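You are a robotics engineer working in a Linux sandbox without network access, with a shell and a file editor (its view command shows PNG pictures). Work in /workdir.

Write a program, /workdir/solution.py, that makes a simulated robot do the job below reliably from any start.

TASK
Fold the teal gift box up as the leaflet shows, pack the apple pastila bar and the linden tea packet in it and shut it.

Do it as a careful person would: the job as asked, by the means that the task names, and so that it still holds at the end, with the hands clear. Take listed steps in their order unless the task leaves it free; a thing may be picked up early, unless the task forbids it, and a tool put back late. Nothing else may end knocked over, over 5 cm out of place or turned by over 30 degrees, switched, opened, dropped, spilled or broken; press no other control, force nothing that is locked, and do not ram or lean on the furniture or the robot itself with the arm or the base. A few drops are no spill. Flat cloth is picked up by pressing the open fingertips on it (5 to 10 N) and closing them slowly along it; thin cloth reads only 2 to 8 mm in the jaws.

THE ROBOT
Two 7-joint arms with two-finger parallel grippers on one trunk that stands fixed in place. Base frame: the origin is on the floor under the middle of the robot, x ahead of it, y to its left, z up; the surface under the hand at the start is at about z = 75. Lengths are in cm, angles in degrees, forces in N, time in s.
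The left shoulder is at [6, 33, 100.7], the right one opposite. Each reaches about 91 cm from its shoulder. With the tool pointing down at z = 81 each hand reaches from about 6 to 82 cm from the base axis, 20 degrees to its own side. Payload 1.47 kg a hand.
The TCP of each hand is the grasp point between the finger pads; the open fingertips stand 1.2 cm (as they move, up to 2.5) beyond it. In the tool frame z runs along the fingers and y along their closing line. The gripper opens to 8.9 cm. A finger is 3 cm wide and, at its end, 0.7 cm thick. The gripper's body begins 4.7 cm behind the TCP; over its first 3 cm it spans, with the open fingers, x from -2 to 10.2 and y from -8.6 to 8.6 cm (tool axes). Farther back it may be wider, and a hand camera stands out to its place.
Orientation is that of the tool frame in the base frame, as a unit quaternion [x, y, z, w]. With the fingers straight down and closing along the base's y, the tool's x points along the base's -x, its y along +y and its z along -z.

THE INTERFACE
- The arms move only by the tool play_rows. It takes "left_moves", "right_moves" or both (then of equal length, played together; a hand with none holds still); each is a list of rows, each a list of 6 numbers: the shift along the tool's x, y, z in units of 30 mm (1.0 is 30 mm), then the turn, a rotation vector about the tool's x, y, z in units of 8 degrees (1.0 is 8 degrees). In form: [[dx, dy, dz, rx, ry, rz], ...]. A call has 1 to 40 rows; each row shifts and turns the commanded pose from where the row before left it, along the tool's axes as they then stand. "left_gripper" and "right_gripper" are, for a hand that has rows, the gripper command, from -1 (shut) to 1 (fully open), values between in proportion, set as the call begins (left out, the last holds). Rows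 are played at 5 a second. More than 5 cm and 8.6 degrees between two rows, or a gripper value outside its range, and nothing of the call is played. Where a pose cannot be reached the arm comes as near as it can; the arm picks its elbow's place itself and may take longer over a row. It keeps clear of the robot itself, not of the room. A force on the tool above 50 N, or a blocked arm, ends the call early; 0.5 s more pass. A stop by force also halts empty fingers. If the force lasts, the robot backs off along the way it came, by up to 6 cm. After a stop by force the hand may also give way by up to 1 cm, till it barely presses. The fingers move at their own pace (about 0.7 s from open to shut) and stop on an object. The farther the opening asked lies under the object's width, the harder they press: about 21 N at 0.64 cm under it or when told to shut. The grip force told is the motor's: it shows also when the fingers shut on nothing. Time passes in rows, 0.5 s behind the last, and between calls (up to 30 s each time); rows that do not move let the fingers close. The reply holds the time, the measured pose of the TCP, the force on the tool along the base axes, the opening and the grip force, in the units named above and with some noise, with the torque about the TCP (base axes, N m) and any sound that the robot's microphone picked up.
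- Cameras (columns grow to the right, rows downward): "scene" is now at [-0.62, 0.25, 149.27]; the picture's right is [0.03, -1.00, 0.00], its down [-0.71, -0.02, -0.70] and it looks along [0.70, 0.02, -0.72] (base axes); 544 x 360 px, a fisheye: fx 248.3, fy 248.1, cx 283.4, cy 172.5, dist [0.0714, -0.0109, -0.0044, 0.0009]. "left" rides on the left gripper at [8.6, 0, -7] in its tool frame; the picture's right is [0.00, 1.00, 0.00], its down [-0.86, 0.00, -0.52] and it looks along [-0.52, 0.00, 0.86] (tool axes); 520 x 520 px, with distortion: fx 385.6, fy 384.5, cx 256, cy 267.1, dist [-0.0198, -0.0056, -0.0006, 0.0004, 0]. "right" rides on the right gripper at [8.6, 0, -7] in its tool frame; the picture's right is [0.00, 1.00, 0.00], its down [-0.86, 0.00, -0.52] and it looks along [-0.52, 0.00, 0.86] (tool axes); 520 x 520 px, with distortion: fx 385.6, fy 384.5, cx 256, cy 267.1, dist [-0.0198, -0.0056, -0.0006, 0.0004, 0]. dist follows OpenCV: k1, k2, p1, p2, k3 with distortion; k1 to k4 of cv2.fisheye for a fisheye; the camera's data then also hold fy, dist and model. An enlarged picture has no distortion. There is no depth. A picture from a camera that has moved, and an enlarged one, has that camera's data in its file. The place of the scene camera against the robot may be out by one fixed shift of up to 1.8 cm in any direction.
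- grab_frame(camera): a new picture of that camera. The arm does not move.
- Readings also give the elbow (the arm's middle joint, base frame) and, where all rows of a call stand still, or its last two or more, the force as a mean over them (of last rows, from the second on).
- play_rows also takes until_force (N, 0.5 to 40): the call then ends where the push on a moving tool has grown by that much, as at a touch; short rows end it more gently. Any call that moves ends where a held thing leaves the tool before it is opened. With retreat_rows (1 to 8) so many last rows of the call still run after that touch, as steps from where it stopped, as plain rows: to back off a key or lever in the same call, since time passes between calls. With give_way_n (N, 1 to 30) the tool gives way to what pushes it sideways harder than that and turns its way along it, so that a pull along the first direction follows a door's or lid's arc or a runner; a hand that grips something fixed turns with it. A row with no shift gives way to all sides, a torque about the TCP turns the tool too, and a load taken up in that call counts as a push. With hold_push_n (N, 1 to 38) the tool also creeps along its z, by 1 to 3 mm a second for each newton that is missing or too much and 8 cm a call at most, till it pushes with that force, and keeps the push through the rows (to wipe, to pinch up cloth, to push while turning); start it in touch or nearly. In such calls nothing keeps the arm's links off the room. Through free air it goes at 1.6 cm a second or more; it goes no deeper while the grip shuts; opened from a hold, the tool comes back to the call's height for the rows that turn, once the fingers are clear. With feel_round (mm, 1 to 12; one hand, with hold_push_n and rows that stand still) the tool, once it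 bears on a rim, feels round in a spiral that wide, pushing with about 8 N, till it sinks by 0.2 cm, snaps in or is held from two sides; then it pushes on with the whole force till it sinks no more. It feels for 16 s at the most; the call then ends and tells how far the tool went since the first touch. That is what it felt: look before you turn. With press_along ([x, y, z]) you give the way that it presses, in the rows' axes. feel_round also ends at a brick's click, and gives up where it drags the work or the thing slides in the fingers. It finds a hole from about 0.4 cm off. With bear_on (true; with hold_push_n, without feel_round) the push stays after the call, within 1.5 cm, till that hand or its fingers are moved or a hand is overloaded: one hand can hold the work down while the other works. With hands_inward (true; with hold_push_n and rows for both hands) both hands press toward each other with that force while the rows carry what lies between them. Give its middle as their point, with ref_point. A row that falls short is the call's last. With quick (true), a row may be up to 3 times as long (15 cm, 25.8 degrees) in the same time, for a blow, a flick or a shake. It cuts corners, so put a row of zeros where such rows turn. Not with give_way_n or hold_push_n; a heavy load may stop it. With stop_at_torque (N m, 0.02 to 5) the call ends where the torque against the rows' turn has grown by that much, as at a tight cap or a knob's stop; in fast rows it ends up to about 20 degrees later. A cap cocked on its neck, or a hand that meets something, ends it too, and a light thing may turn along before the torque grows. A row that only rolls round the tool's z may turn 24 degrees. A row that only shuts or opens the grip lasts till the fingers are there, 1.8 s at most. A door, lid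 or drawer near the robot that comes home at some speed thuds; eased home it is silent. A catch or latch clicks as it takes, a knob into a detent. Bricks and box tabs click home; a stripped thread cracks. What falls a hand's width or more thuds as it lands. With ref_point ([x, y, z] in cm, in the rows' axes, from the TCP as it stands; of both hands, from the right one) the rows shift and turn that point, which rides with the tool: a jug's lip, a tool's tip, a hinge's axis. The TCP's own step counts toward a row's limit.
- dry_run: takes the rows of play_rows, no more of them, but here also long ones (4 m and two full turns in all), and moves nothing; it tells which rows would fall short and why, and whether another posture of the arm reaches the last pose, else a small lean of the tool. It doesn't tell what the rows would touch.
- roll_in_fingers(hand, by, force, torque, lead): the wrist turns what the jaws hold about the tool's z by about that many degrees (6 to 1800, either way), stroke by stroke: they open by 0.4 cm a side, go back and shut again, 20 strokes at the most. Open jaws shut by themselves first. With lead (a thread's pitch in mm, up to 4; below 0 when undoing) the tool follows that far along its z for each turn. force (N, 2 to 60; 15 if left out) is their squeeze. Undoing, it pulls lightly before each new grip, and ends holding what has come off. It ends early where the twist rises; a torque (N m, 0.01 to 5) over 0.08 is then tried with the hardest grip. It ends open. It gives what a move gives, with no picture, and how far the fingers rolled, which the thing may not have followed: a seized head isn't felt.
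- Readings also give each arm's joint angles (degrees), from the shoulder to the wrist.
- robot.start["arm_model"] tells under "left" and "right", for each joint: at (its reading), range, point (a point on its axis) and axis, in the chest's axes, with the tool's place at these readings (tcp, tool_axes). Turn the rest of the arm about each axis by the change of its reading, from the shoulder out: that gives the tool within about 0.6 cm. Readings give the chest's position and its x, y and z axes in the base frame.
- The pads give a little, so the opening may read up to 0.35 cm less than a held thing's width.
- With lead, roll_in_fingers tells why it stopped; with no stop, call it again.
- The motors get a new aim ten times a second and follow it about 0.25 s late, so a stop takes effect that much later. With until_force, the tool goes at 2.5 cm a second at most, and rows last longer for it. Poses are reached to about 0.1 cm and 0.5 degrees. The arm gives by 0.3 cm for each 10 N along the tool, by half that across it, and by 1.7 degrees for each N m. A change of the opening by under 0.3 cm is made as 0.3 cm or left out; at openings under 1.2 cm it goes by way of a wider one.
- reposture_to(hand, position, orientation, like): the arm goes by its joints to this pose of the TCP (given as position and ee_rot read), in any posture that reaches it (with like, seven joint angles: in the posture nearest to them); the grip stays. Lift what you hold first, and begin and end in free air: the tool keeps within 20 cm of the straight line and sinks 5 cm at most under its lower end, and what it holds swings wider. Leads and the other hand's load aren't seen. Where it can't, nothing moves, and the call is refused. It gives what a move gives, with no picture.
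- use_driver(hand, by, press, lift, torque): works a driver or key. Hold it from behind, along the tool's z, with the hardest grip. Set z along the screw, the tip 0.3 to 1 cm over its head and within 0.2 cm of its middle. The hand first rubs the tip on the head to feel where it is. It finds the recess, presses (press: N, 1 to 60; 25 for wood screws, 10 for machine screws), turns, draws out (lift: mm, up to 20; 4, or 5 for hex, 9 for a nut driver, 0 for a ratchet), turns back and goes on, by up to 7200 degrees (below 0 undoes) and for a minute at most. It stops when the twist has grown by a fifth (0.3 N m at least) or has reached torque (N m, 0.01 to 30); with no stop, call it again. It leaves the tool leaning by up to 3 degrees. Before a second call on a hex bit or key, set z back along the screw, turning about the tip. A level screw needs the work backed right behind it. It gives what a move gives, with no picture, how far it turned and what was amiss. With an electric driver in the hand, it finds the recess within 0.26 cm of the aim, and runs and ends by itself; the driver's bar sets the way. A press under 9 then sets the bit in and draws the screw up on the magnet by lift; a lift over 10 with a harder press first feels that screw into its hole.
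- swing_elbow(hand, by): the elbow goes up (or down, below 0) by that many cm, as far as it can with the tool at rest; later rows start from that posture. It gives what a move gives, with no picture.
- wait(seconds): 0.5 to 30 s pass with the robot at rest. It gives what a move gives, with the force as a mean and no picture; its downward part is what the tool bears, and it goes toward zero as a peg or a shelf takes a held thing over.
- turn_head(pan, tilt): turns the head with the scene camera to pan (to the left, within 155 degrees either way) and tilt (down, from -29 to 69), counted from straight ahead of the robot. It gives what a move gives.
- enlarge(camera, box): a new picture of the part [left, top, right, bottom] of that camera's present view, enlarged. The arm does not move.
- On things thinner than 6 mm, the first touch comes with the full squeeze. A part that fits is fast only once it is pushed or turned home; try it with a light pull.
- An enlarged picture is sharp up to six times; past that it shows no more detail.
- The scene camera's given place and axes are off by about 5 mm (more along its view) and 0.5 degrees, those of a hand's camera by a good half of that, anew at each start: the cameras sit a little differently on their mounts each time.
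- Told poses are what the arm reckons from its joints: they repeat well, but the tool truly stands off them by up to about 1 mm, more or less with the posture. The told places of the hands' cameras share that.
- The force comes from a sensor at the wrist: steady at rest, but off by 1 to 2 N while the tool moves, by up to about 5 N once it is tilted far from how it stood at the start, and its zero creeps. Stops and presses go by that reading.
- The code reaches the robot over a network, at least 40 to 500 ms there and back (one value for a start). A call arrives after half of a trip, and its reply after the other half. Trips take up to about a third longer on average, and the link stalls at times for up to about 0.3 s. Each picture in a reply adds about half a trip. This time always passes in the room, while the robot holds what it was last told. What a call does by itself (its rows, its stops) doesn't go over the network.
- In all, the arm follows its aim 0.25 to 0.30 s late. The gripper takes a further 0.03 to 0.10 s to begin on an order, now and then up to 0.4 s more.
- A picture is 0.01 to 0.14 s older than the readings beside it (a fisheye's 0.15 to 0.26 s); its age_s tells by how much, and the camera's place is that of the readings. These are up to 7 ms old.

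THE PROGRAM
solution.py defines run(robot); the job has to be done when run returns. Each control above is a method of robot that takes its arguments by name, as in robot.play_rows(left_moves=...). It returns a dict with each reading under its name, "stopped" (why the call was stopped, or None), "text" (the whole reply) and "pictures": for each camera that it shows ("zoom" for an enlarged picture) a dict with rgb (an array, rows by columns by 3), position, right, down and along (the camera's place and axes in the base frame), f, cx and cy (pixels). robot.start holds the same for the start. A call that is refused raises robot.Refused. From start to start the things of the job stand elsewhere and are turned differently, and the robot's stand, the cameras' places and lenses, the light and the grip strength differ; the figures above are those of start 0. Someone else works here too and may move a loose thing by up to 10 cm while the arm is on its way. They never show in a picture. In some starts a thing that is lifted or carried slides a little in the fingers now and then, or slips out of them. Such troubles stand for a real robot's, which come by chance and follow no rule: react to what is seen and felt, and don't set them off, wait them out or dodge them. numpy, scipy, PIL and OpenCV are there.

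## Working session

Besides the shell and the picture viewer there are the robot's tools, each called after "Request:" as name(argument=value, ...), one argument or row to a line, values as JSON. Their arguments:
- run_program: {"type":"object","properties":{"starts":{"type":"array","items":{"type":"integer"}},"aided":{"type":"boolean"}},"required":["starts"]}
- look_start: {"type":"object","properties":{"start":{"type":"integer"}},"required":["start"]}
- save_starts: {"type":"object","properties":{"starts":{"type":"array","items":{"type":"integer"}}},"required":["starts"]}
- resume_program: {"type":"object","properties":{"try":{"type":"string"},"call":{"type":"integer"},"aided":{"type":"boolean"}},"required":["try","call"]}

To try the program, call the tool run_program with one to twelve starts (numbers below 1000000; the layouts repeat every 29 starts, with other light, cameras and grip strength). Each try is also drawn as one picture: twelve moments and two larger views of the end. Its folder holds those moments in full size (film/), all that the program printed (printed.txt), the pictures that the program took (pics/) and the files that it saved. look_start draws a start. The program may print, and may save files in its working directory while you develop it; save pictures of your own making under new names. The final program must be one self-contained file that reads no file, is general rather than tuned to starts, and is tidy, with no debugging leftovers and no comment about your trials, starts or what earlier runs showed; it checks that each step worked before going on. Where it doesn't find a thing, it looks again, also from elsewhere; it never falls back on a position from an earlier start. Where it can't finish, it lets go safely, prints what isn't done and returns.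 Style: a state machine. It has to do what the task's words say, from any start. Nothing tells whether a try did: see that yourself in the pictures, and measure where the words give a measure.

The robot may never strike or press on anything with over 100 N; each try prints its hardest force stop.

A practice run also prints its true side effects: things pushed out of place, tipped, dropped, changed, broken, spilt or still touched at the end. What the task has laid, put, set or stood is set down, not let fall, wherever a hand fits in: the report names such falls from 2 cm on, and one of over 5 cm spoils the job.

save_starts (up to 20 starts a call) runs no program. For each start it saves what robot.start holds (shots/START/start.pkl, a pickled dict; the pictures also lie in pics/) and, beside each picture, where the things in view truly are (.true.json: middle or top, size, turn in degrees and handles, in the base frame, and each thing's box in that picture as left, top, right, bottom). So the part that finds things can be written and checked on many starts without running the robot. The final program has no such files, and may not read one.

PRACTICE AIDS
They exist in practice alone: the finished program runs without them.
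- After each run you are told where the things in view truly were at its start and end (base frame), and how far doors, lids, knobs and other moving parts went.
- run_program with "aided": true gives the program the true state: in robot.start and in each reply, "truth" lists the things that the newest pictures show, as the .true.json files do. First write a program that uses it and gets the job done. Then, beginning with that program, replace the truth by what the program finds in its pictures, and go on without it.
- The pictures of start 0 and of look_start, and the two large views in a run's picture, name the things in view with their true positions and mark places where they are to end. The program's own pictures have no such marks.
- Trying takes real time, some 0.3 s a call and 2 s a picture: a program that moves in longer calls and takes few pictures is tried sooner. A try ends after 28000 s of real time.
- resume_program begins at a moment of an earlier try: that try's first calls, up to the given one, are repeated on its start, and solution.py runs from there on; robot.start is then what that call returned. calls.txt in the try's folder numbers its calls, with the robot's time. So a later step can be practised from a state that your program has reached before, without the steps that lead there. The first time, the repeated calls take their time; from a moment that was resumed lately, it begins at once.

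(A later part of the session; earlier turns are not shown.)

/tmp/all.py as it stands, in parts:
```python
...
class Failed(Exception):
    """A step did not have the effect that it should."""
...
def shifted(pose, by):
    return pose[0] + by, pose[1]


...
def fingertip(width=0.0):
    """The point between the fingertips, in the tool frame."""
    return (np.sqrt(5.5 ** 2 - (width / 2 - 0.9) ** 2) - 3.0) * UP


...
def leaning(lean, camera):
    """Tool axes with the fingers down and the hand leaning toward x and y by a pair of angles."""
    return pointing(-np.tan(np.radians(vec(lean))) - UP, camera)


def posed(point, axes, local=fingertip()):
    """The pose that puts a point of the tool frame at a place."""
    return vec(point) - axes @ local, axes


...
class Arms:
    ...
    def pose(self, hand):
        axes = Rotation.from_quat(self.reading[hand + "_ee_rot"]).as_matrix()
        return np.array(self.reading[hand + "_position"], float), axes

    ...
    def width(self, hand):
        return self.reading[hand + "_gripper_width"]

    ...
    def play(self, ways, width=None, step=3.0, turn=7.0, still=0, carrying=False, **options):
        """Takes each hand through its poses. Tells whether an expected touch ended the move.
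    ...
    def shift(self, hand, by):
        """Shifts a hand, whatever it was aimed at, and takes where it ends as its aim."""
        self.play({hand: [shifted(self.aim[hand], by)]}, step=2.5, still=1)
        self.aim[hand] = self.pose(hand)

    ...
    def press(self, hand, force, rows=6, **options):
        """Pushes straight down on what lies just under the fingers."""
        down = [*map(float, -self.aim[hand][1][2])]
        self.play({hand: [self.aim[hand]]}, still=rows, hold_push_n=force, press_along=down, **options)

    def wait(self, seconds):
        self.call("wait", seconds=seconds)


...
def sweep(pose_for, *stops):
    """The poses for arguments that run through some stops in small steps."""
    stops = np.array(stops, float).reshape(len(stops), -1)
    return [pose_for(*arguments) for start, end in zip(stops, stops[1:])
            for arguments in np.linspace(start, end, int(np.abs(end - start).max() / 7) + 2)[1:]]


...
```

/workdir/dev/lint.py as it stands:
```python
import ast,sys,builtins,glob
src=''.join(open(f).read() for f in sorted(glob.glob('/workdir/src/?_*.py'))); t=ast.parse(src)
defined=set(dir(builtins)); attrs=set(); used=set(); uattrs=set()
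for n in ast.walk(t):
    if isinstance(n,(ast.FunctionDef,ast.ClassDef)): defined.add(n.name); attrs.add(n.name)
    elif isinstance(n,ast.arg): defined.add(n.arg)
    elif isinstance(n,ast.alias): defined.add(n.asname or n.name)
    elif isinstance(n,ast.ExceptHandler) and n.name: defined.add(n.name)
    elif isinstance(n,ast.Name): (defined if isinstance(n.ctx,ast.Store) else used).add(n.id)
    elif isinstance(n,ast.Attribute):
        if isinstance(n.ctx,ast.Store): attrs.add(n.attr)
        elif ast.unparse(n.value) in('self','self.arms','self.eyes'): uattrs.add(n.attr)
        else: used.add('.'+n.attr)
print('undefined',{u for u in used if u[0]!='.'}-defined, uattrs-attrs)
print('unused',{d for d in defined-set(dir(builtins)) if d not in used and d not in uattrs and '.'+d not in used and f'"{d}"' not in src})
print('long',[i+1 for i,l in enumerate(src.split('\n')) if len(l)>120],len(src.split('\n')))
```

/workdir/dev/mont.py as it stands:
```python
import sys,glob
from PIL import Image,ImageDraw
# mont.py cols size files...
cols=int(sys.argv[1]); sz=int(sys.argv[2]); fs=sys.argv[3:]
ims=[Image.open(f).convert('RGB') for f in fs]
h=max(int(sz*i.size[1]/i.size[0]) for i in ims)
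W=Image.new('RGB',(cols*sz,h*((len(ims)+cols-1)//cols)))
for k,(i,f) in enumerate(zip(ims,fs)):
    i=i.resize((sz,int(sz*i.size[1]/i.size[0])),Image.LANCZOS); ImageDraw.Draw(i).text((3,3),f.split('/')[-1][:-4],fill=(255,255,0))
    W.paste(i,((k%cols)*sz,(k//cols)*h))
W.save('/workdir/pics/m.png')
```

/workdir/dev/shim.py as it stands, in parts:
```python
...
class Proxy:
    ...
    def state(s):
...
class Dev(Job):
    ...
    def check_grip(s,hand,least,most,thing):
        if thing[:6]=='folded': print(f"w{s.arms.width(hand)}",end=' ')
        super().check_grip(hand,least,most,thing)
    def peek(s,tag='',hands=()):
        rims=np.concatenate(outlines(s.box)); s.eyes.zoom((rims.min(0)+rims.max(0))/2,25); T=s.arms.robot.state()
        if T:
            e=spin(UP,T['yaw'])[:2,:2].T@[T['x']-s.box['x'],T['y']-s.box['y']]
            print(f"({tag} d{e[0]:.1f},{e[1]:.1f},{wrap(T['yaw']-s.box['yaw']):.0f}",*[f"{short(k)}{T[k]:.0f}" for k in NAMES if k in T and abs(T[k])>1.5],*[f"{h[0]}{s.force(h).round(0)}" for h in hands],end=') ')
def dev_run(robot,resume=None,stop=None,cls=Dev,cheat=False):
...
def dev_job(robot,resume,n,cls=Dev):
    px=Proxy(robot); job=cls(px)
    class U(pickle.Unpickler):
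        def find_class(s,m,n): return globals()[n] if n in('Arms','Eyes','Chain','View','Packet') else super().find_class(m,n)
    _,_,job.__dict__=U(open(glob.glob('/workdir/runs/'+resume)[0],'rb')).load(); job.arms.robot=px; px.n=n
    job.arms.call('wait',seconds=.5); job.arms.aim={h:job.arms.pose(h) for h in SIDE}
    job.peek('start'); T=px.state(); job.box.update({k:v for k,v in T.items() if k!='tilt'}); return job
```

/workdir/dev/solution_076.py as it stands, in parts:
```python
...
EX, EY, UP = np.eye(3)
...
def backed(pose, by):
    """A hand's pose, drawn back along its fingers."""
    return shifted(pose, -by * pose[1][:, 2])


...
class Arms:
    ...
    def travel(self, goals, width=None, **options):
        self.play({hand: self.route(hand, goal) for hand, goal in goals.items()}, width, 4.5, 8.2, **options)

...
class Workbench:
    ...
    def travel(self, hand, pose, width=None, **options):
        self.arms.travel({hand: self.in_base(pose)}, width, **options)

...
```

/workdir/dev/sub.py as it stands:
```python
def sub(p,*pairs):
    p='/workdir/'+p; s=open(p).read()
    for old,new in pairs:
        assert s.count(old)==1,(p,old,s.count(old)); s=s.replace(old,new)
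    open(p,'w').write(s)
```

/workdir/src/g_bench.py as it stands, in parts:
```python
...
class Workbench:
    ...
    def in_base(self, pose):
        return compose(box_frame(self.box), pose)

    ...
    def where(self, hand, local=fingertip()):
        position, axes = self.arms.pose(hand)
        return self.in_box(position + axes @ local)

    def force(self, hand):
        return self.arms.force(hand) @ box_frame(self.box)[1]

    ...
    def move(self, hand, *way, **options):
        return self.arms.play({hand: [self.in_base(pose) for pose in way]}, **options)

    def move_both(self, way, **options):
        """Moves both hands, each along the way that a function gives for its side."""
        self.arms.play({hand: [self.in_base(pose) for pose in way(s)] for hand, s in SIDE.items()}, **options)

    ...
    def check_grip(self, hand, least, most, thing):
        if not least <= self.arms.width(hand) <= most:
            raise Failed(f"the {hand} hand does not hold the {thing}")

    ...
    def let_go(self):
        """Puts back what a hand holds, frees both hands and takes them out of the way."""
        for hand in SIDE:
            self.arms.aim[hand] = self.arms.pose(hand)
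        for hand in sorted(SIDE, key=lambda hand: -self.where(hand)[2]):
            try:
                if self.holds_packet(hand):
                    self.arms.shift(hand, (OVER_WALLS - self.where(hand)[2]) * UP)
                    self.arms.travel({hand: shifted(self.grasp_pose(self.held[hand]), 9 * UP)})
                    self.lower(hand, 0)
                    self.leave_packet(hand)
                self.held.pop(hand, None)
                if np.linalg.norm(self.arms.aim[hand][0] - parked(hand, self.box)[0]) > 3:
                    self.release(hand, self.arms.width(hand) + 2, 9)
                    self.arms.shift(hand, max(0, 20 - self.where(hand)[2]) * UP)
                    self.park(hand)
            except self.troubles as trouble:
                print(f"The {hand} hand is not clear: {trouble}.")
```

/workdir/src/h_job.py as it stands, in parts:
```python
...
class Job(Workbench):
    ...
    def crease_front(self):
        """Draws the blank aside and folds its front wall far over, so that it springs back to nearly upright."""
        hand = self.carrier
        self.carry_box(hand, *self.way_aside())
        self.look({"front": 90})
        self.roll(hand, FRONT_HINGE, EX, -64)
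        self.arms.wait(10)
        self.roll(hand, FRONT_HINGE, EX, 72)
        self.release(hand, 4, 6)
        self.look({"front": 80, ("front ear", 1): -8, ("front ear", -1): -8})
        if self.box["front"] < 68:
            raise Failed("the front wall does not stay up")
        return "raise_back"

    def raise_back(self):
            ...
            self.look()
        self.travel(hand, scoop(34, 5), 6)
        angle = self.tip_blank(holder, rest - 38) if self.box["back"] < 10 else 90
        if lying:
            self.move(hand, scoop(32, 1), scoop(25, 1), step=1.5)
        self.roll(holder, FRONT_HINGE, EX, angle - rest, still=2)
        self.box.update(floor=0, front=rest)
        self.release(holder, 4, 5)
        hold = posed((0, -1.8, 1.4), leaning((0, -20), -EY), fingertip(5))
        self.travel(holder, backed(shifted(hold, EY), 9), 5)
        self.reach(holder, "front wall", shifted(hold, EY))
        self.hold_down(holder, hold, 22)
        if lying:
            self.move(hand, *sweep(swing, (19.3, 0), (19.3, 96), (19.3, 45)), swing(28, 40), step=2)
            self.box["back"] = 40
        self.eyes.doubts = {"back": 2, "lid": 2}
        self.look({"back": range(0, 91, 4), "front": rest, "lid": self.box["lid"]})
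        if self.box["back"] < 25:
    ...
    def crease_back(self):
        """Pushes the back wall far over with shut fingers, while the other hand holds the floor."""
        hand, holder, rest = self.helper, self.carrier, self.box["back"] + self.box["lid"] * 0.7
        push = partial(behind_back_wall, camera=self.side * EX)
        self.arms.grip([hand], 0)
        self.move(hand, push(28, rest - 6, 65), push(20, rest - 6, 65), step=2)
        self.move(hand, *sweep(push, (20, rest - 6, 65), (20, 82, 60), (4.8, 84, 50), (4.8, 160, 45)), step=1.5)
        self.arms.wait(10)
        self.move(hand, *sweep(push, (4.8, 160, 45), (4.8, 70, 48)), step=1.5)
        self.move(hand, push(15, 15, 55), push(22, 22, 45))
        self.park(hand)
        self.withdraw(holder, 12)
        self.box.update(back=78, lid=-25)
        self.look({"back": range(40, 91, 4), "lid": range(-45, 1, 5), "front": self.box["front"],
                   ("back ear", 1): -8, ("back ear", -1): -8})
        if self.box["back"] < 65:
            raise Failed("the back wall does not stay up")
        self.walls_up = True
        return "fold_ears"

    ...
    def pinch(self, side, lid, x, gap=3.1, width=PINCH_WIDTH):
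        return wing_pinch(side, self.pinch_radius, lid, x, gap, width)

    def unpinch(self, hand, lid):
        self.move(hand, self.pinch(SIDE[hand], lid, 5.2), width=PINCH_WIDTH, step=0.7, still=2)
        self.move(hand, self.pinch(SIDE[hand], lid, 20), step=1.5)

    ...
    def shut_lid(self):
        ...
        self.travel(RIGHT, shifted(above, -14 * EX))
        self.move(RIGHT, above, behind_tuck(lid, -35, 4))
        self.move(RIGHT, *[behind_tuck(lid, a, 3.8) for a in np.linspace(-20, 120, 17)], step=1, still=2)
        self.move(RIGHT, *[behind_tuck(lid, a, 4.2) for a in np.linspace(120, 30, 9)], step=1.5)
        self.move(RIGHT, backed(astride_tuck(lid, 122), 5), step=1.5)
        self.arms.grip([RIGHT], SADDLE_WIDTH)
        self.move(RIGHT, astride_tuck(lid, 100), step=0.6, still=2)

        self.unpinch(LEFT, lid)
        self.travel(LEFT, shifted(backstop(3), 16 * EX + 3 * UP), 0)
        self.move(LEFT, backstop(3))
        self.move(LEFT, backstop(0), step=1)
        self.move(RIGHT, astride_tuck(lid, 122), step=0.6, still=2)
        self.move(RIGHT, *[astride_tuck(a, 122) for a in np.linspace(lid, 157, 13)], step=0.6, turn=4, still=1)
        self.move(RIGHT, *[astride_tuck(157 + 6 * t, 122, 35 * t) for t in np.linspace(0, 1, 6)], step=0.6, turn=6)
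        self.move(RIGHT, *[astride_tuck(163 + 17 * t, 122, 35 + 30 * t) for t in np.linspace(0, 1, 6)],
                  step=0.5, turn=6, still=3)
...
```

```bash
cd /workdir; cat > solution.py <<'E'
import sys; sys.path.insert(0,'/workdir/dev')
from shim import *
def run(robot):
    s=dev_job(robot,'073_start3/job_137*',92); s.side=1; s.eyes.doubts={}
    s.box['z']=75.0
    hand, holder = s.helper, s.carrier
    push = partial(behind_back_wall, camera=s.side * EX)
    s.move(hand, *sweep(push, (20, 24, 65), (20, 82, 60), (4.8, 84, 50)), step=1.5)
    for i in range(4):
        print('\n',s.where(holder,fingertip(5)),s.force(holder).round(0),s.arms.width(holder),end=' ')
        try:
            s.move(hand, *sweep(push, (4.8, 84, 50), (4.8, 160, 45)), step=1.5); s.arms.wait(3)
        except Failed as e: print(s.arms.reading['text'][:1500]); break
        s.peek('end',(hand,holder))
        s.move(hand, *sweep(push, (4.8, 140, 45), (4.8, 74, 50)), step=1.5)
E
```

```text
(no output)
```

Request:
resume_program(
  try="runs/076_start0",
  call=92,
  aided=true,
)

```text
start 0: the program ran to its end; ended at 229 s after 19 calls; force stops 0; side effects: gift is still touched; gift front is still touched; gift lid is still touched; picture: runs/080_start0/film.png
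truly, at the start (base frame, cm): teal gift box middle [55.8, 19.1, 75.1], turned -66.0 degrees; apple pastila bar middle [56.8, 49.9, 75.9], turned -148.0 degrees; teal gift box inside top [56.1, 19.2, 75.3], turned -66.0 degrees; linden tea packet middle [55.0, -18.5, 75.9], turned -65.0 degrees; teal gift box right front ear middle [52.5, 5.7, 75.1], turned to -0.0 degrees (shut 90.0, open 0.0); teal gift box right inner wall middle [63.5, 1.8, 75.1], turned to 0.0 degrees (shut 90.0, open 0.0); teal gift box right wall top middle [62.1, 4.9, 75.1], turned to 0.0 degrees (shut 90.0, open 0.0); teal gift box right outer wall middle [60.7, 8.1, 75.1], turned to -0.0 degrees (shut 90.0, open 0.0); teal gift box front wall middle [48.0, 15.6, 75.1], turned to 0.0 degrees (shut 90.0, open 0.0); teal gift box right back ear middle [67.9, 12.6, 75.1], turned to 0.0 degrees (shut 90.0, open 0.0); teal gift box left front ear middle [43.6, 25.5, 75.1], turned to -0.0 degrees (shut 90.0, open 0.0); teal gift box back wall middle [63.6, 22.6, 75.1], turned to -0.0 degrees (shut 90.0, open 0.0); scrap tray middle [53.5, 79.5, 76.4], turned -90.0 degrees; teal gift box left outer wall middle [50.9, 30.0, 75.1], turned to -0.0 degrees (shut 90.0, open 0.0)
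truly, at the end (base frame, cm): teal gift box middle [46.5, -8.9, 75.1], turned 0.0 degrees; apple pastila bar middle [56.8, 49.9, 75.9], turned -148.0 degrees; teal gift box inside top [46.5, -8.5, 75.3], turned 0.0 degrees; teal gift box front wall middle [46.5, -14.4, 78.3], turned to 88.6 degrees (shut 90.0, open 0.0); teal gift box back wall middle [46.6, -3.4, 78.3], turned to 88.2 degrees (shut 90.0, open 0.0); teal gift box lid middle [46.6, -0.4, 85.8], turned to -31.7 degrees (shut 90.0, open 0.0); teal gift box left lid wing middle [36.6, -0.3, 85.8], turned to 0.1 degrees (shut 90.0, open 0.0); teal gift box left back ear middle [35.8, -2.8, 78.1], turned to -13.2 degrees (shut 90.0, open 0.0); teal gift box right front ear middle [57.3, -14.9, 78.2], turned to -9.5 degrees (shut 90.0, open 0.0); teal gift box left front ear middle [35.7, -14.9, 78.1], turned to -13.0 degrees (shut 90.0, open 0.0); teal gift box right lid wing middle [56.6, -0.5, 85.8], turned to 0.2 degrees (shut 90.0, open 0.0); teal gift box right back ear middle [57.4, -3.0, 78.1], turned to -13.2 degrees (shut 90.0, open 0.0); teal gift box right outer wall middle [58.5, -9.0, 75.2], turned to 0.1 degrees (shut 90.0, open 0.0); teal gift box left outer wall middle [34.5, -8.8, 75.2], turned to 0.1 degrees (shut 90.0, open 0.0); teal gift box tuck flap middle [46.6, 4.0, 92.5], turned to 1.0 degrees (shut 90.0, open 0.0); teal gift box right wall top middle [62.0, -9.0, 75.2], turned to 0.0 degrees (shut 90.0, open 0.0)
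truly, parts that move: teal gift box right front ear turns from 90 (shut) to 0 (open) degrees: -0 at the start, -9.5 to -0 on the way, -9.5 at the end; teal gift box right inner wall turns from 90 (shut) to 0 (open) degrees: 0 at the start, 0 to 0 on the way, 0 at the end; teal gift box right wall top turns from 90 (shut) to 0 (open) degrees: 0 at the start, 0 to 0 on the way, 0 at the end; teal gift box right outer wall turns from 90 (shut) to 0 (open) degrees: -0 at the start, -0 to 0.7 on the way, 0.1 at the end; teal gift box front wall turns from 90 (shut) to 0 (open) degrees: 0 at the start, 0 to 88.6 on the way, 88.6 at the end; teal gift box right back ear turns from 90 (shut) to 0 (open) degrees: 0 at the start, -28.4 to 0.2 on the way, -13.2 at the end; teal gift box left front ear turns from 90 (shut) to 0 (open) degrees: -0 at the start, -13 to -0 on the way, -13 at the end; teal gift box back wall turns from 90 (shut) to 0 (open) degrees: -0 at the start, -0 to 147.2 on the way, 88.2 at the end
(start d0.7,-16.6,-180 F86 B35 Rfe-10 Lfe-13) 
 [ 0.15 -1.48  0.78] [-6. -2. 22.] 5.17 (end d0.3,-0.6,-0 F86 B144 lid-57 Rfe-10 Rbe-22 Lfe-13 Lbe-22 l[-2. 14. 13.] r[-4. -6. 22.]) 
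 [ 0.37 -1.82  0.74] [-3. -5. 19.] 5.17 (end d0.3,-0.6,-0 F87 B146 lid-60 Rfe-10 Rbe-27 Lfe-13 Lbe-27 l[-6. 13. 13.] r[-4. -6. 23.]) 
 [ 0.41 -1.75  0.75] [-5. -4. 22.] 5.13 (end d0.3,-0.6,-0 F88 B147 lid-60 Rfe-10 Rbe-28 Lfe-13 Lbe-28 l[-5. 13. 12.] r[-4. -5. 22.]) 
 [ 0.43 -1.74  0.73] [-4. -4. 23.] 5.17 (end d0.3,-0.6,-0 F88 B147 lid-61 Rfe-10 Rbe-28 Lfe-13 Lbe-28 l[-6. 13. 13.] r[-3. -4. 22.])
```

```bash
cd /workdir; cat > solution.py <<'E'
import sys; sys.path.insert(0,'/workdir/dev')
from shim import *
def run(robot):
    s=dev_job(robot,'073_start3/job_137*',92); s.side=1; s.eyes.doubts={}
    s.box['z']=75.0
    hand, holder = s.helper, s.carrier
    push = partial(behind_back_wall, camera=s.side * EX)
    for i,y in enumerate((-1.4,-1.7,-2.1,-1.0)):
        s.arms.aim[holder]=s.arms.pose(holder)
        s.arms.shift(holder,1.2*UP)
        s.peek(); T=s.arms.robot.state(); s.box.update({k:T[k] for k in('x','y','yaw')})
        hold = posed((0, y, 1.4), leaning((0, -16), -EY), fingertip(2.5))
        s.move(holder,shifted(hold,EY),hold,width=2.5,still=2)
        s.arms.press(holder,22,bear_on=True)
        if i==0: s.move(hand, *sweep(push, (20, 24, 65), (20, 82, 60), (4.8, 84, 50)), step=1.5)
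        print('\n',y,s.where(holder,fingertip(2.5)),s.force(holder).round(0),s.arms.width(holder),end=' ')
        try:
            s.move(hand, *sweep(push, (4.8, 84, 50), (4.8, 160, 45)), step=1.5); s.arms.wait(6)
        except Failed as e: print(s.arms.reading['text'][:300])
        s.peek('end',(hand,holder))
        s.move(hand, *sweep(push, (4.8, 140, 45), (4.8, 66, 50)), step=1.5)
    s.peek()
E
```

```text
(no output)
```

Request:
resume_program(
  try="runs/076_start0",
  call=92,
  aided=true,
)

```text
start 0: the program ran to its end; ended at 268 s after 41 calls; force stops 0; side effects: gift is still touched; gift lid is still touched; picture: runs/081_start0/film.png
truly, at the start (base frame, cm): teal gift box middle [55.8, 19.1, 75.1], turned -66.0 degrees; apple pastila bar middle [56.8, 49.9, 75.9], turned -148.0 degrees; teal gift box inside top [56.1, 19.2, 75.3], turned -66.0 degrees; linden tea packet middle [55.0, -18.5, 75.9], turned -65.0 degrees; teal gift box right front ear middle [52.5, 5.7, 75.1], turned to -0.0 degrees (shut 90.0, open 0.0); teal gift box right inner wall middle [63.5, 1.8, 75.1], turned to 0.0 degrees (shut 90.0, open 0.0); teal gift box right wall top middle [62.1, 4.9, 75.1], turned to 0.0 degrees (shut 90.0, open 0.0); teal gift box right outer wall middle [60.7, 8.1, 75.1], turned to -0.0 degrees (shut 90.0, open 0.0); teal gift box front wall middle [48.0, 15.6, 75.1], turned to 0.0 degrees (shut 90.0, open 0.0); teal gift box right back ear middle [67.9, 12.6, 75.1], turned to 0.0 degrees (shut 90.0, open 0.0); teal gift box left front ear middle [43.6, 25.5, 75.1], turned to -0.0 degrees (shut 90.0, open 0.0); teal gift box back wall middle [63.6, 22.6, 75.1], turned to -0.0 degrees (shut 90.0,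 open 0.0); scrap tray middle [53.5, 79.5, 76.4], turned -90.0 degrees; teal gift box left outer wall middle [50.9, 30.0, 75.1], turned to -0.0 degrees (shut 90.0, open 0.0)
truly, at the end (base frame, cm): teal gift box middle [47.1, -10.1, 75.1], turned -1.0 degrees; apple pastila bar middle [56.8, 49.9, 75.9], turned -148.0 degrees; teal gift box inside top [47.1, -9.7, 75.3], turned -1.0 degrees; teal gift box front wall middle [47.0, -15.7, 78.3], turned to 85.5 degrees (shut 90.0, open 0.0); teal gift box back wall middle [47.2, -4.6, 78.3], turned to 88.6 degrees (shut 90.0, open 0.0); teal gift box lid middle [47.2, -1.3, 85.6], turned to -37.1 degrees (shut 90.0, open 0.0); teal gift box left back ear middle [36.7, -3.3, 78.1], turned to -30.2 degrees (shut 90.0, open 0.0); teal gift box right back ear middle [57.7, -3.6, 78.1], turned to -30.2 degrees (shut 90.0, open 0.0); teal gift box left lid wing middle [37.2, -1.1, 85.6], turned to 0.1 degrees (shut 90.0, open 0.0); teal gift box right front ear middle [57.9, -16.3, 78.1], turned to -9.5 degrees (shut 90.0, open 0.0); teal gift box left front ear middle [36.2, -16.1, 78.1], turned to -13.0 degrees (shut 90.0, open 0.0); teal gift box right lid wing middle [57.2, -1.4, 85.6], turned to 0.2 degrees (shut 90.0, open 0.0); teal gift box right outer wall middle [59.1, -10.3, 75.2], turned to 0.2 degrees (shut 90.0, open 0.0); teal gift box left outer wall middle [35.1, -9.9, 75.2], turned to 0.1 degrees (shut 90.0, open 0.0); teal gift box tuck flap middle [47.3, 3.7, 91.9], turned to 0.9 degrees (shut 90.0, open 0.0); teal gift box right wall top middle [62.6, -10.3, 75.2], turned to 0.0 degrees (shut 90.0, open 0.0)
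truly, parts that move: teal gift box right front ear turns from 90 (shut) to 0 (open) degrees: -0 at the start, -9.5 to -0 on the way, -9.5 at the end; teal gift box right inner wall turns from 90 (shut) to 0 (open) degrees: 0 at the start, 0 to 0 on the way, 0 at the end; teal gift box right wall top turns from 90 (shut) to 0 (open) degrees: 0 at the start, 0 to 0 on the way, 0 at the end; teal gift box right outer wall turns from 90 (shut) to 0 (open) degrees: -0 at the start, -0 to 0.7 on the way, 0.2 at the end; teal gift box front wall turns from 90 (shut) to 0 (open) degrees: 0 at the start, 0 to 85.5 on the way, 85.5 at the end; teal gift box right back ear turns from 90 (shut) to 0 (open) degrees: 0 at the start, -56.5 to 0.2 on the way, -30.2 at the end; teal gift box left front ear turns from 90 (shut) to 0 (open) degrees: -0 at the start, -13 to -0 on the way, -13 at the end; teal gift box back wall turns from 90 (shut) to 0 (open) degrees: -0 at the start, -0 to 154.4 on the way, 88.6 at the end
(start d0.7,-16.6,-180 F86 B35 Rfe-10 Lfe-13) [95 stop: left tool] ( d0.0,0.0,0 F86 B35 Rfe-10 Lfe-13) 
 -1.4 [ 0.15 -1.3   0.7 ] [-7. -1. 22.] 2.6 [101 stop: left tool] (end d0.3,-0.6,-0 F86 B148 lid-68 Rfe-10 Rbe-34 Lfe-13 Lbe-34 l[-4. 16. 14.] r[-2. -5. 23.]) [106 stop: left tool] ( d0.3,-0.6,-0 F86 B86 lid-34 Rfe-10 Rbe-15 Lfe-13 Lbe-15) 
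 -1.7 [ 0.16 -1.61  0.69] [-5. -0. 17.] 2.6 (end d0.2,-0.4,-0 F86 B151 lid-69 Rfe-10 Rbe-45 Lfe-13 Lbe-45 l[-2. 13. 12.] r[-5. -5. 22.]) [115 stop: left tool] ( d0.2,-0.5,-0 F86 B88 lid-36 Rfe-10 Rbe-23 Lfe-13 Lbe-23) 
 -2.1 [ 0.15 -2.1   0.68] [-6. -1. 17.] 2.64 (end d0.2,-0.3,-0 F86 B154 lid-69 Rfe-10 Rbe-56 Lfe-13 Lbe-56 l[-2. 13. 10.] r[-5. -4. 23.]) [124 stop: left tool] ( d0.2,-0.3,-0 F86 B89 lid-37 Rfe-10 Rbe-30 Lfe-13 Lbe-30) 
 -1.0 [ 0.1  -1.01  0.7 ] [-6. -1. 17.] 2.64 (end d0.2,-0.4,0 F86 B149 lid-69 Rfe-10 Rbe-42 Lfe-13 Lbe-42 l[-4. 16. 16.] r[-5. -6. 23.]) ( d0.2,-0.4,0 F86 B89 lid-37 Rfe-10 Rbe-30 Lfe-13 Lbe-30)
```

```bash
cd /workdir; cat dev/sub.py; python - <<'E'
import sys; sys.path.insert(0,'dev')
from sub import sub
sub('src/h_job.py',
("""        hold = posed((0, -1.8, 1.4), leaning((0, -20), -EY), fingertip(5))
        self.travel(holder, backed(shifted(hold, EY), 9), 5)""","""        hold = posed((0, -1.7, 1.4), leaning((0, -16), -EY))
        self.travel(holder, backed(shifted(hold, EY), 9), 2.5)"""),
("(4.8, 84, 50), (4.8, 160, 45))","(4.8, 84, 50), (4.8, 155, 45))"),
("sweep(push, (4.8, 160, 45), (4.8, 70, 48))","sweep(push, (4.8, 155, 45), (4.8, 70, 48))"))
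E
tail -62 runs/076_start19/calls.txt | tr '\n' ';'; python dev/mont.py 4 400 $(ls runs/076_start19/pics/*zoom.png | tail -12)
```

```text
def sub(p,*pairs):
    p='/workdir/'+p; s=open(p).read()
    for old,new in pairs:
        assert s.count(old)==1,(p,old,s.count(old)); s=s.replace(old,new)
    open(p,'w').write(s)
270 558.8 s play_rows;271 559.0 s enlarge;272 561.4 s play_rows;273 565.5 s play_rows;274 566.9 s play_rows;275 567.8 s play_rows;276 569.5 s play_rows;277 571.2 s play_rows;278 572.5 s play_rows;279 576.0 s play_rows;280 577.7 s play_rows;281 579.4 s play_rows;282 580.7 s play_rows;283 584.2 s play_rows;284 584.3 s enlarge;285 587.4 s enlarge;286 591.2 s play_rows;287 591.3 s enlarge;288 594.9 s play_rows;289 596.9 s play_rows;290 597.0 s enlarge;291 598.9 s play_rows;292 600.9 s play_rows;293 602.6 s play_rows;294 606.2 s play_rows;295 606.4 s enlarge;296 610.9 s play_rows;297 615.0 s play_rows;298 617.2 s play_rows;299 627.8 s wait;300 629.1 s play_rows;301 631.9 s play_rows;302 634.8 s play_rows;303 634.9 s enlarge;304 637.3 s play_rows;305 640.9 s play_rows;306 643.0 s play_rows;307 647.7 s play_rows;308 650.3 s play_rows;309 651.9 s play_rows;310 653.8 s play_rows;311 656.3 s play_rows;312 657.8 s play_rows;313 660.5 s play_rows;314 663.2 s play_rows;315 665.0 s play_rows;316 666.3 s play_rows;317 667.8 s play_rows;318 671.3 s play_rows;319 673.7 s play_rows;320 675.5 s play_rows;321 676.6 s play_rows;322 677.9 s play_rows;323 680.0 s play_rows;324 683.7 s play_rows;325 683.8 s enlarge;326 688.4 s play_rows;327 689.9 s play_rows;328 693.8 s play_rows;329 696.3 s play_rows;330 700.6 s play_rows;331 700.7 s enlarge;
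```

View /workdir/pics/m.png

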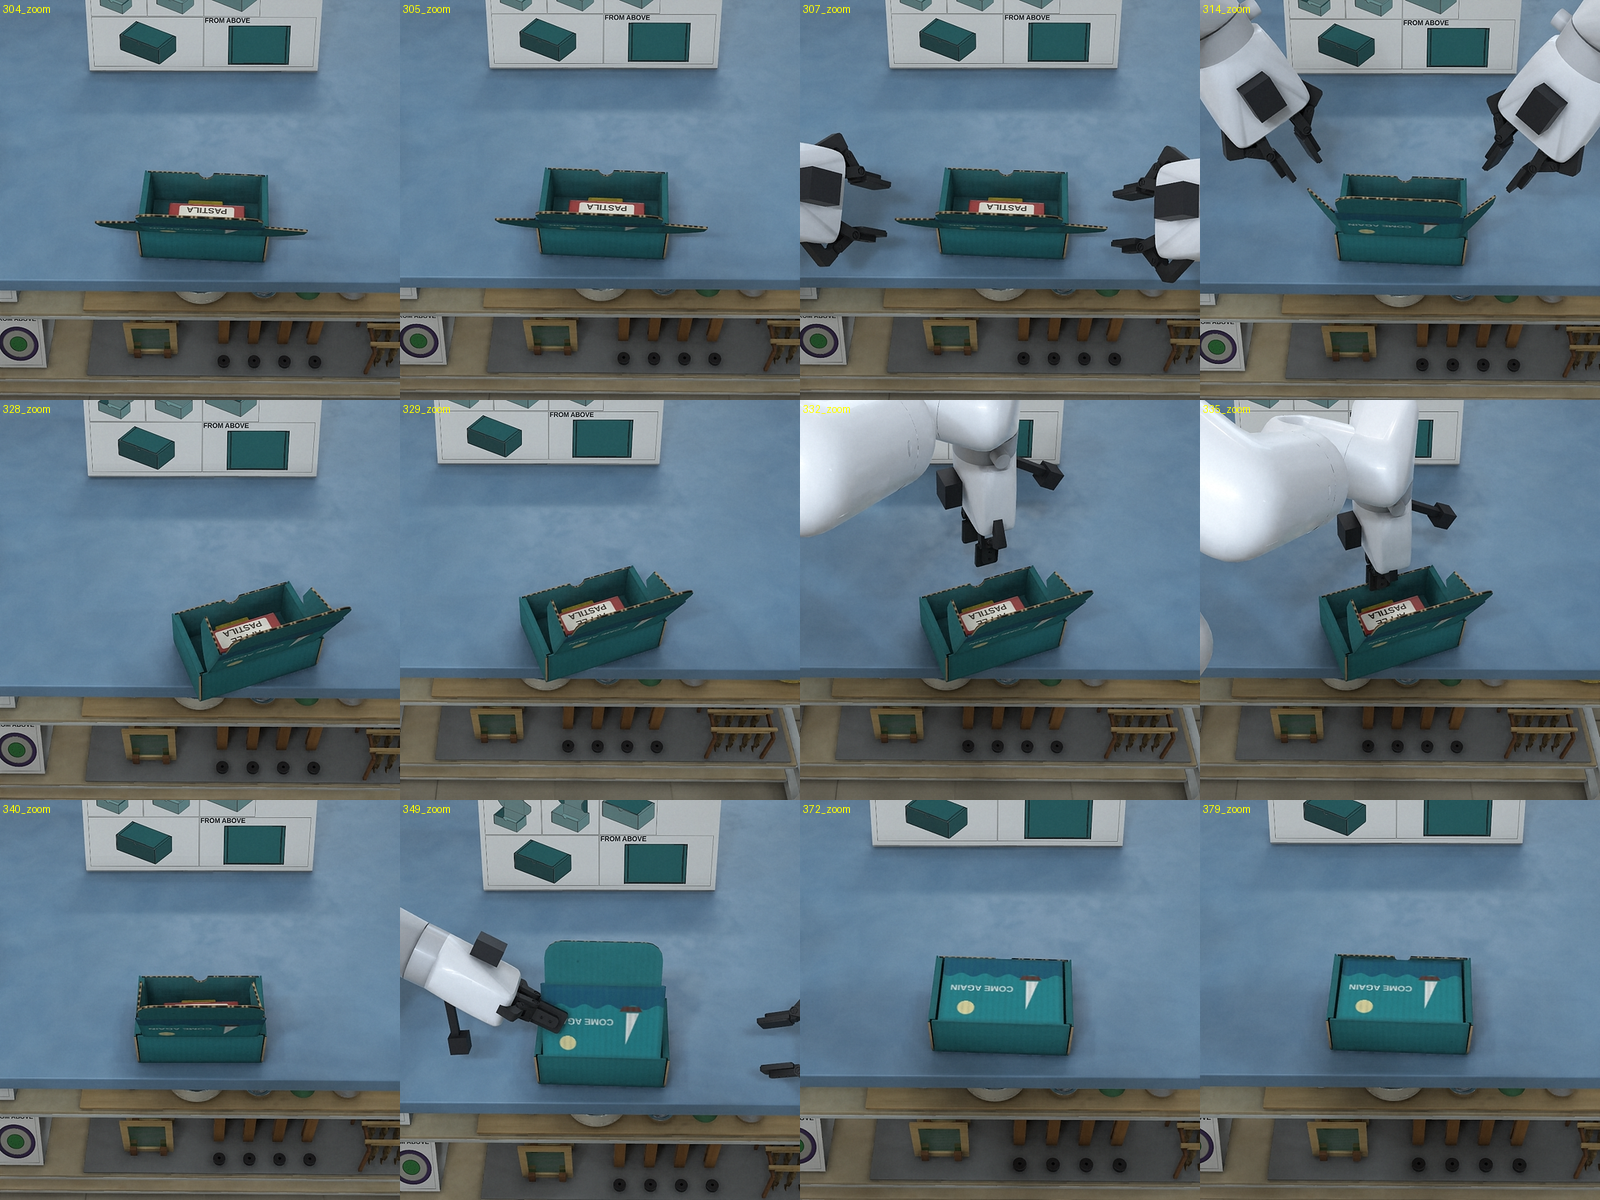

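```bash
cd /workdir; python - <<'E'
import sys; sys.path.insert(0,'dev')
from sub import sub
sub('src/g_bench.py',
('''    def move_both(self, way, **options):
        """Moves both hands, each along the way that a function gives for its side."""
        self.arms.play({hand: [self.in_base(pose) for pose in way(s)] for hand, s in SIDE.items()}, **options)''',
'''    def move_both(self, way, hands=SIDE, **options):
        """Moves the hands together, each along the way that a function gives for its side."""
        self.arms.play({hand: [self.in_base(pose) for pose in way(SIDE[hand])] for hand in hands}, **options)'''))
sub('src/h_job.py',
('''    def unpinch(self, hand, lid):
        self.move(hand, self.pinch(SIDE[hand], lid, 5.2), width=PINCH_WIDTH, step=0.7, still=2)
        self.move(hand, self.pinch(SIDE[hand], lid, 20), step=1.5)''',
'''    def unpinch(self, hands, lid):
        self.move_both(lambda s: [self.pinch(s, lid, 5.2)], hands, width=PINCH_WIDTH, step=0.7, still=2)
        self.move_both(lambda s: [self.pinch(s, lid, 20)], hands, step=1.5)'''),
('''        for hand in SIDE:
            self.check_grip(hand, 0.55, 1.2, "folded wing")
        self.arms.wait(10)
        self.unpinch(RIGHT, lid)''',
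'''        self.arms.wait(10)
        try:
            for hand in SIDE:
                self.check_grip(hand, 0.5, 1.2, "folded wing")
        except Failed:
            self.unpinch(SIDE, lid)
            raise
        self.unpinch([RIGHT], lid)'''),
("self.unpinch(LEFT, lid)","self.unpinch([LEFT], lid)"))
sub('src/g_bench.py',
('''raise Failed(f"the {hand} hand does not hold the {thing}")''','''raise Failed(f"the {hand} hand, {self.arms.width(hand):.1f} cm open, does not hold the {thing}")'''))
E
python dev/lint.py; cat > dev/sol_dev.py <<'E'
import sys; sys.path.insert(0,'/workdir/dev')
from shim import *
def run(robot):
    dev_run(robot)
E
cp dev/sol_dev.py solution.py
```

```text
undefined set() set()
unused {'_'}
long [] 1638
```

Request:
run_program(
  starts=[19,6,7,8,9,10,11,12,13,14,16,18],
  aided=true,
)

```text
start 19: the program ran to its end; ended at 675 s after 323 calls; force stops 0; side effects: none; picture: runs/082_start19/film.png
truly, at the start (base frame, cm): teal gift box middle [66.4, -5.1, 75.1], turned 122.0 degrees; apple pastila bar middle [65.7, 26.4, 75.9], turned 37.0 degrees; teal gift box inside top [66.1, -5.4, 75.3], turned 122.0 degrees; linden tea packet middle [67.0, -33.4, 75.9], turned 69.0 degrees; teal gift box left lid wing middle [57.5, -22.7, 75.1], turned to 0.0 degrees (shut 90.0, open 0.0); teal gift box left back ear middle [65.2, -18.8, 75.1], turned to 0.0 degrees (shut 90.0, open 0.0); teal gift box lid middle [52.1, -14.2, 75.1], turned to -0.0 degrees (shut 90.0, open 0.0); teal gift box tuck flap middle [45.4, -18.5, 75.1], turned to -0.0 degrees (shut 90.0, open 0.0); teal gift box back wall middle [59.2, -9.7, 75.1], turned to -0.0 degrees (shut 90.0, open 0.0); teal gift box right inner wall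 middle [56.3, 10.8, 75.1], turned to 0.0 degrees (shut 90.0, open 0.0); teal gift box right wall top middle [58.1, 7.9, 75.1], turned to 0.0 degrees (shut 90.0, open 0.0); teal gift box left outer wall middle [72.9, -15.3, 75.1], turned to -0.0 degrees (shut 90.0, open 0.0); teal gift box left wall top middle [74.7, -18.2, 75.1], turned to 0.0 degrees (shut 90.0, open 0.0); teal gift box right back ear middle [53.5, -0.5, 75.1], turned to 0.0 degrees (shut 90.0, open 0.0); teal gift box left inner wall middle [76.6, -21.1, 75.1], turned to 0.0 degrees (shut 90.0, open 0.0); teal gift box right outer wall middle [60.0, 5.0, 75.1], turned to -0.0 degrees (shut 90.0, open 0.0)
truly, at the end (base frame, cm): teal gift box middle [56.1, 1.1, 75.1], turned 86.0 degrees; apple pastila bar middle [56.6, 0.7, 78.0], turned 86.0 degrees; teal gift box inside top [55.7, 1.2, 75.3], turned 86.0 degrees; linden tea packet middle [56.2, 1.1, 76.2], turned -4.0 degrees; scrap tray middle [63.5, 64.5, 76.4], turned -90.0 degrees
truly, parts that move: teal gift box left lid wing turns from 90 (shut) to 0 (open) degrees: 0 at the start, 0 to 172 on the way, 102.9 at the end; teal gift box left back ear turns from 90 (shut) to 0 (open) degrees: 0 at the start, -13.2 to 157.3 on the way, 89.5 at the end; teal gift box lid turns from 90 (shut) to 0 (open) degrees: -0 at the start, -56.4 to 91.3 on the way, 91.3 at the end; teal gift box tuck flap turns from 90 (shut) to 0 (open) degrees: -0 at the start, -0 to 115.2 on the way, 88.3 at the end; teal gift box back wall turns from 90 (shut) to 0 (open) degrees: -0 at the start, -0.2 to 141.3 on the way, 91.2 at the end; teal gift box right inner wall turns from 90 (shut) to 0 (open) degrees: 0 at the start, 0 to 110.6 on the way, 89.9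 at the end; teal gift box right wall top turns from 90 (shut) to 0 (open) degrees: 0 at the start, 0 to 98.5 on the way, 89.4 at the end; teal gift box left outer wall turns from 90 (shut) to 0 (open) degrees: -0 at the start, -0 to 90.4 on the way, 89.6 at the end

#0 survey F0 B0 L0: <6 a0.97 e-0.90,0.51,0.0> 
#15 make_room F0 B0 L0: 
#31 raise_front F0 B0 L0: 
#61 crease_front F89 B0 L0: <69 a0.96 Lfe-8/-16> 
#69 raise_back F82 B0 L0: <78 a0.96 tilt5.7/6> 
#89 crease_back F86 B35 L2: [97 stop: left tool] <99 a0.89 Lbe-8/-1> 
#99 fold_ears F86 B78 L-28: 
#131 fold_ears F89 B78 L-28: 
#153 lock_sides F88 B78 L-28: w0.92 [188 heard click, click] 
#190 lock_sides F89 B89 L-28: [211 stop: left tool] [213 heard click, click] w0.92 
#223 pack F89 B89 L-29: yellow at [-33.5 -12.9   0. ] true [-33.5 -13.    0.9] 0 False Trouble in packing the tea and the bar: the right hand does not hold the linden tea packet.

#235 recover F89 B89 L-29: 
#236 pack F89 B89 L-29: yellow at [-34.  -15.7   0. ] true [-33.9 -15.8   0.9] 0 False slide -0.07 [-0.17 -0.04  1.83] 0 yellow at [-0.1  0.5  0.3] true [0.  0.4 1.2] 0 True 
#256 pack F89 B89 L-29: red at [ 37.7 -10.4   0. ] true [ 37.7 -10.    0.9] 0 False slide 0.23 [-0.09  0.02  2.03] 0 red at [-0.2 -0.1  2.1] true [-0.4  0.1  3. ] 0 True 
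#276 bend_wings F89 B89 L-29: 
#286 crease_wings F89 B89 L-22: w0.85 w0.75 <294 a0.75 lid31/19 tilt0.0/3 e-0.06,-0.51,-0.4> 
#294 shut_lid F89 B89 L31: [307 stop: left tool] [312 stop: left tool] 
#317 press_lid F89 B89 L90: The box is folded, packed and shut.
real 2059s

start 6: the program ran to its end; ended at 736 s after 309 calls; force stops 0; side effects: none; picture: runs/082_start6/film.png
truly, at the start (base frame, cm): teal gift box middle [54.3, -5.9, 75.1], turned -119.0 degrees; apple pastila bar middle [61.7, 33.0, 75.9], turned -53.0 degrees; teal gift box inside top [54.7, -6.1, 75.3], turned -119.0 degrees; linden tea packet middle [61.9, -34.6, 75.9], turned -3.0 degrees; teal gift box left front ear middle [52.2, 7.7, 75.1], turned to -0.0 degrees (shut 90.0, open 0.0); teal gift box front wall middle [46.9, -1.7, 75.1], turned to 0.0 degrees (shut 90.0, open 0.0); teal gift box left wall top middle [61.8, 7.7, 75.1], turned to 0.0 degrees (shut 90.0, open 0.0); teal gift box left outer wall middle [60.1, 4.6, 75.1], turned to -0.0 degrees (shut 90.0, open 0.0); teal gift box left inner wall middle [63.5, 10.7, 75.1], turned to 0.0 degrees (shut 90.0, open 0.0); teal gift box right inner wall middle [45.1, -22.4, 75.1], turned to 0.0 degrees (shut 90.0, open 0.0); teal gift box right wall top middle [46.8, -19.4, 75.1], turned to 0.0 degrees (shut 90.0, open 0.0); teal gift box right outer wall middle [48.5, -16.3, 75.1], turned to -0.0 degrees (shut 90.0, open 0.0); teal gift box right front ear middle [41.7, -11.3, 75.1], turned to -0.0 degrees (shut 90.0, open 0.0); teal gift box right back ear middle [56.4, -19.4, 75.1], turned to 0.0 degrees (shut 90.0, open 0.0); teal gift box left back ear middle [66.9, -0.4, 75.1], turned to 0.0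 degrees (shut 90.0, open 0.0); teal gift box right lid wing middle [64.2, -22.9, 75.1], turned to 0.0 degrees (shut 90.0, open 0.0)
truly, at the end (base frame, cm): teal gift box middle [50.0, -1.8, 75.1], turned 87.0 degrees; apple pastila bar middle [50.1, -2.6, 78.0], turned 87.0 degrees; teal gift box inside top [49.6, -1.8, 75.3], turned 87.0 degrees; linden tea packet middle [49.8, -2.0, 76.2], turned -3.0 degrees; scrap tray middle [58.5, 64.5, 76.4], turned -90.0 degrees
truly, parts that move: teal gift box left front ear turns from 90 (shut) to 0 (open) degrees: -0 at the start, -27.8 to 156.3 on the way, 89.5 at the end; teal gift box front wall turns from 90 (shut) to 0 (open) degrees: 0 at the start, 0 to 148.5 on the way, 89.2 at the end; teal gift box left wall top turns from 90 (shut) to 0 (open) degrees: 0 at the start, 0 to 99 on the way, 93.9 at the end; teal gift box left outer wall turns from 90 (shut) to 0 (open) degrees: -0 at the start, -0 to 90.4 on the way, 89.6 at the end; teal gift box left inner wall turns from 90 (shut) to 0 (open) degrees: 0 at the start, 0 to 109.4 on the way, 85.4 at the end; teal gift box right inner wall turns from 90 (shut) to 0 (open) degrees: 0 at the start, 0 to 110.2 on the way, 86.2 at the end; teal gift box right wall top turns from 90 (shut) to 0 (open) degrees: 0 at the start, 0 to 98.4 on the way, 93.1 at the end; teal gift box right outer wall turns from 90 (shut) to 0 (open) degrees: -0 at the start, -0.1 to 90.4 on the way, 89.6 at the end

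#0 survey F0 B0 L0: <6 a0.87 e-0.58,-0.19,-0.1> 
#15 make_room F0 B0 L0: 
#31 raise_front F0 B0 L0: <53 a0.95 moved1.2> 
#62 crease_front F90 B0 L0: <70 a0.93 Lfe-8/-13> 
#70 raise_back F82 B0 L0: <79 a0.94 tilt4.2/5> 
#90 crease_back F87 B35 L2: [98 stop: left tool] <100 a0.88 Lbe-8/-1> 
#100 fold_ears F86 B77 L-27: <116 a0.52> 
#132 fold_ears F88 B72 L-30: 
#154 lock_sides F88 B73 L-30: w0.91 [182 heard click, click] 
#190 lock_sides F89 B89 L-29: w0.91 [213 heard click, click] 
#222 pack F89 B89 L-29: yellow at [-34.8 -11.9   0. ] true [-34.8 -11.6   1. ] 0 False slide 0.28 [ 0.09 -0.02  1.96] 0 yellow at [-0.1  0.5  0.3] true [-0.   0.4  1.3] 0 True 
#242 pack F89 B89 L-29: red at [ 37.8 -12.8   0. ] true [ 37.9 -12.9   1. ] 0 False slide 0.03 [-0.34 -0.01  2.02] 0 red at [-0.6  0.2  2.1] true [-0.6  0.4  3.1] 0 True 
#262 bend_wings F89 B89 L-29: 
#272 crease_wings F89 B89 L-22: w0.55 w1.01 <280 a0.78 lid29/22 Lw103/84 tilt0.0/2 e0.17,-0.34,0.9 moved2.4> 
#280 shut_lid F89 B89 L29: [289 stop: left tool] [298 stop: left tool] 
#303 press_lid F89 B89 L88: The box is folded, packed and shut.
real 2239s

start 7: the program ran to its end; ended at 805 s after 366 calls; force stops 0; side effects: none; picture: runs/082_start7/film.png
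truly, at the start (base frame, cm): teal gift box middle [56.1, -5.5, 75.1], turned -53.0 degrees; apple pastila bar middle [56.4, 34.9, 75.9], turned -159.0 degrees; teal gift box inside top [56.4, -5.3, 75.3], turned -53.0 degrees; linden tea packet middle [59.4, -29.3, 75.9], turned -152.0 degrees; teal gift box front wall middle [49.3, -10.7, 75.1], turned to 0.0 degrees (shut 90.0, open 0.0); teal gift box left inner wall middle [44.7, 9.5, 75.1], turned to 0.0 degrees (shut 90.0, open 0.0); teal gift box right front ear middle [56.0, -19.3, 75.1], turned to -0.0 degrees (shut 90.0, open 0.0); teal gift box left wall top middle [46.7, 6.8, 75.1], turned to 0.0 degrees (shut 90.0, open 0.0); teal gift box left outer wall middle [48.8, 4.0, 75.1], turned to -0.0 degrees (shut 90.0, open 0.0); teal gift box left front ear middle [42.8, -2.0, 75.1], turned to -0.0 degrees (shut 90.0, open 0.0); teal gift box left back ear middle [56.2, 8.2, 75.1], turned to 0.0 degrees (shut 90.0, open 0.0); teal gift box right outer wall middle [63.4, -15.1, 75.1], turned to -0.0 degrees (shut 90.0, open 0.0); teal gift box left lid wing middle [63.6, 12.7, 75.1], turned to 0.0 degrees (shut 90.0, open 0.0); teal gift box right wall top middle [65.5, -17.9, 75.1], turned to 0.0 degrees (shut 90.0, open 0.0); teal gift box right inner wall middle [67.6, -20.6, 75.1], turned to 0.0 degrees (shut 90.0, open 0.0); teal gift box back wall middle [62.9, -0.4, 75.1], turned to -0.0 degrees (shut 90.0, open 0.0)
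truly, at the end (base frame, cm): teal gift box middle [48.8, 0.0, 75.1], turned 87.0 degrees; apple pastila bar middle [48.9, -0.2, 78.0], turned -100.0 degrees; teal gift box inside top [48.4, 0.1, 75.3], turned 87.0 degrees; linden tea packet middle [49.0, -0.4, 76.2], turned 172.0 degrees; scrap tray middle [53.5, 69.5, 76.4], turned -90.0 degrees
truly, parts that move: teal gift box front wall turns from 90 (shut) to 0 (open) degrees: 0 at the start, 0 to 150 on the way, 89.2 at the end; teal gift box left inner wall turns from 90 (shut) to 0 (open) degrees: 0 at the start, 0 to 107.7 on the way, 90 at the end; teal gift box right front ear turns from 90 (shut) to 0 (open) degrees: -0 at the start, -34 to 158.1 on the way, 89.5 at the end; teal gift box left wall top turns from 90 (shut) to 0 (open) degrees: 0 at the start, 0 to 98.9 on the way, 89.3 at the end; teal gift box left outer wall turns from 90 (shut) to 0 (open) degrees: -0 at the start, -0 to 90.5 on the way, 89.6 at the end; teal gift box left front ear turns from 90 (shut) to 0 (open) degrees: -0 at the start, -34 to 157.5 on the way, 89.5 at the end; teal gift box left back ear turns from 90 (shut) to 0 (open) degrees: 0 at the start, -12.9 to 156 on the way, 89.5 at the end; teal gift box right outer wall turns from 90 (shut) to 0 (open) degrees: -0 at the start, -0 to 90.4 on the way, 89.6 at the end

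#0 survey F0 B0 L0: <6 a0.96 e-0.22,1.11,0.4> 
#15 make_room F0 B0 L0: 
#42 raise_front F0 B0 L0: <64 a0.90 moved1.0> 
#73 crease_front F90 B0 L0: <81 a0.96 Rfe-8/-16> 
#81 raise_back F83 B0 L0: <90 a0.93 tilt5.3/5> 
#101 crease_back F87 B34 L1: [109 stop: left tool] <111 a0.87 Rbe-8/-1> 
#111 fold_ears F87 B78 L-30: 
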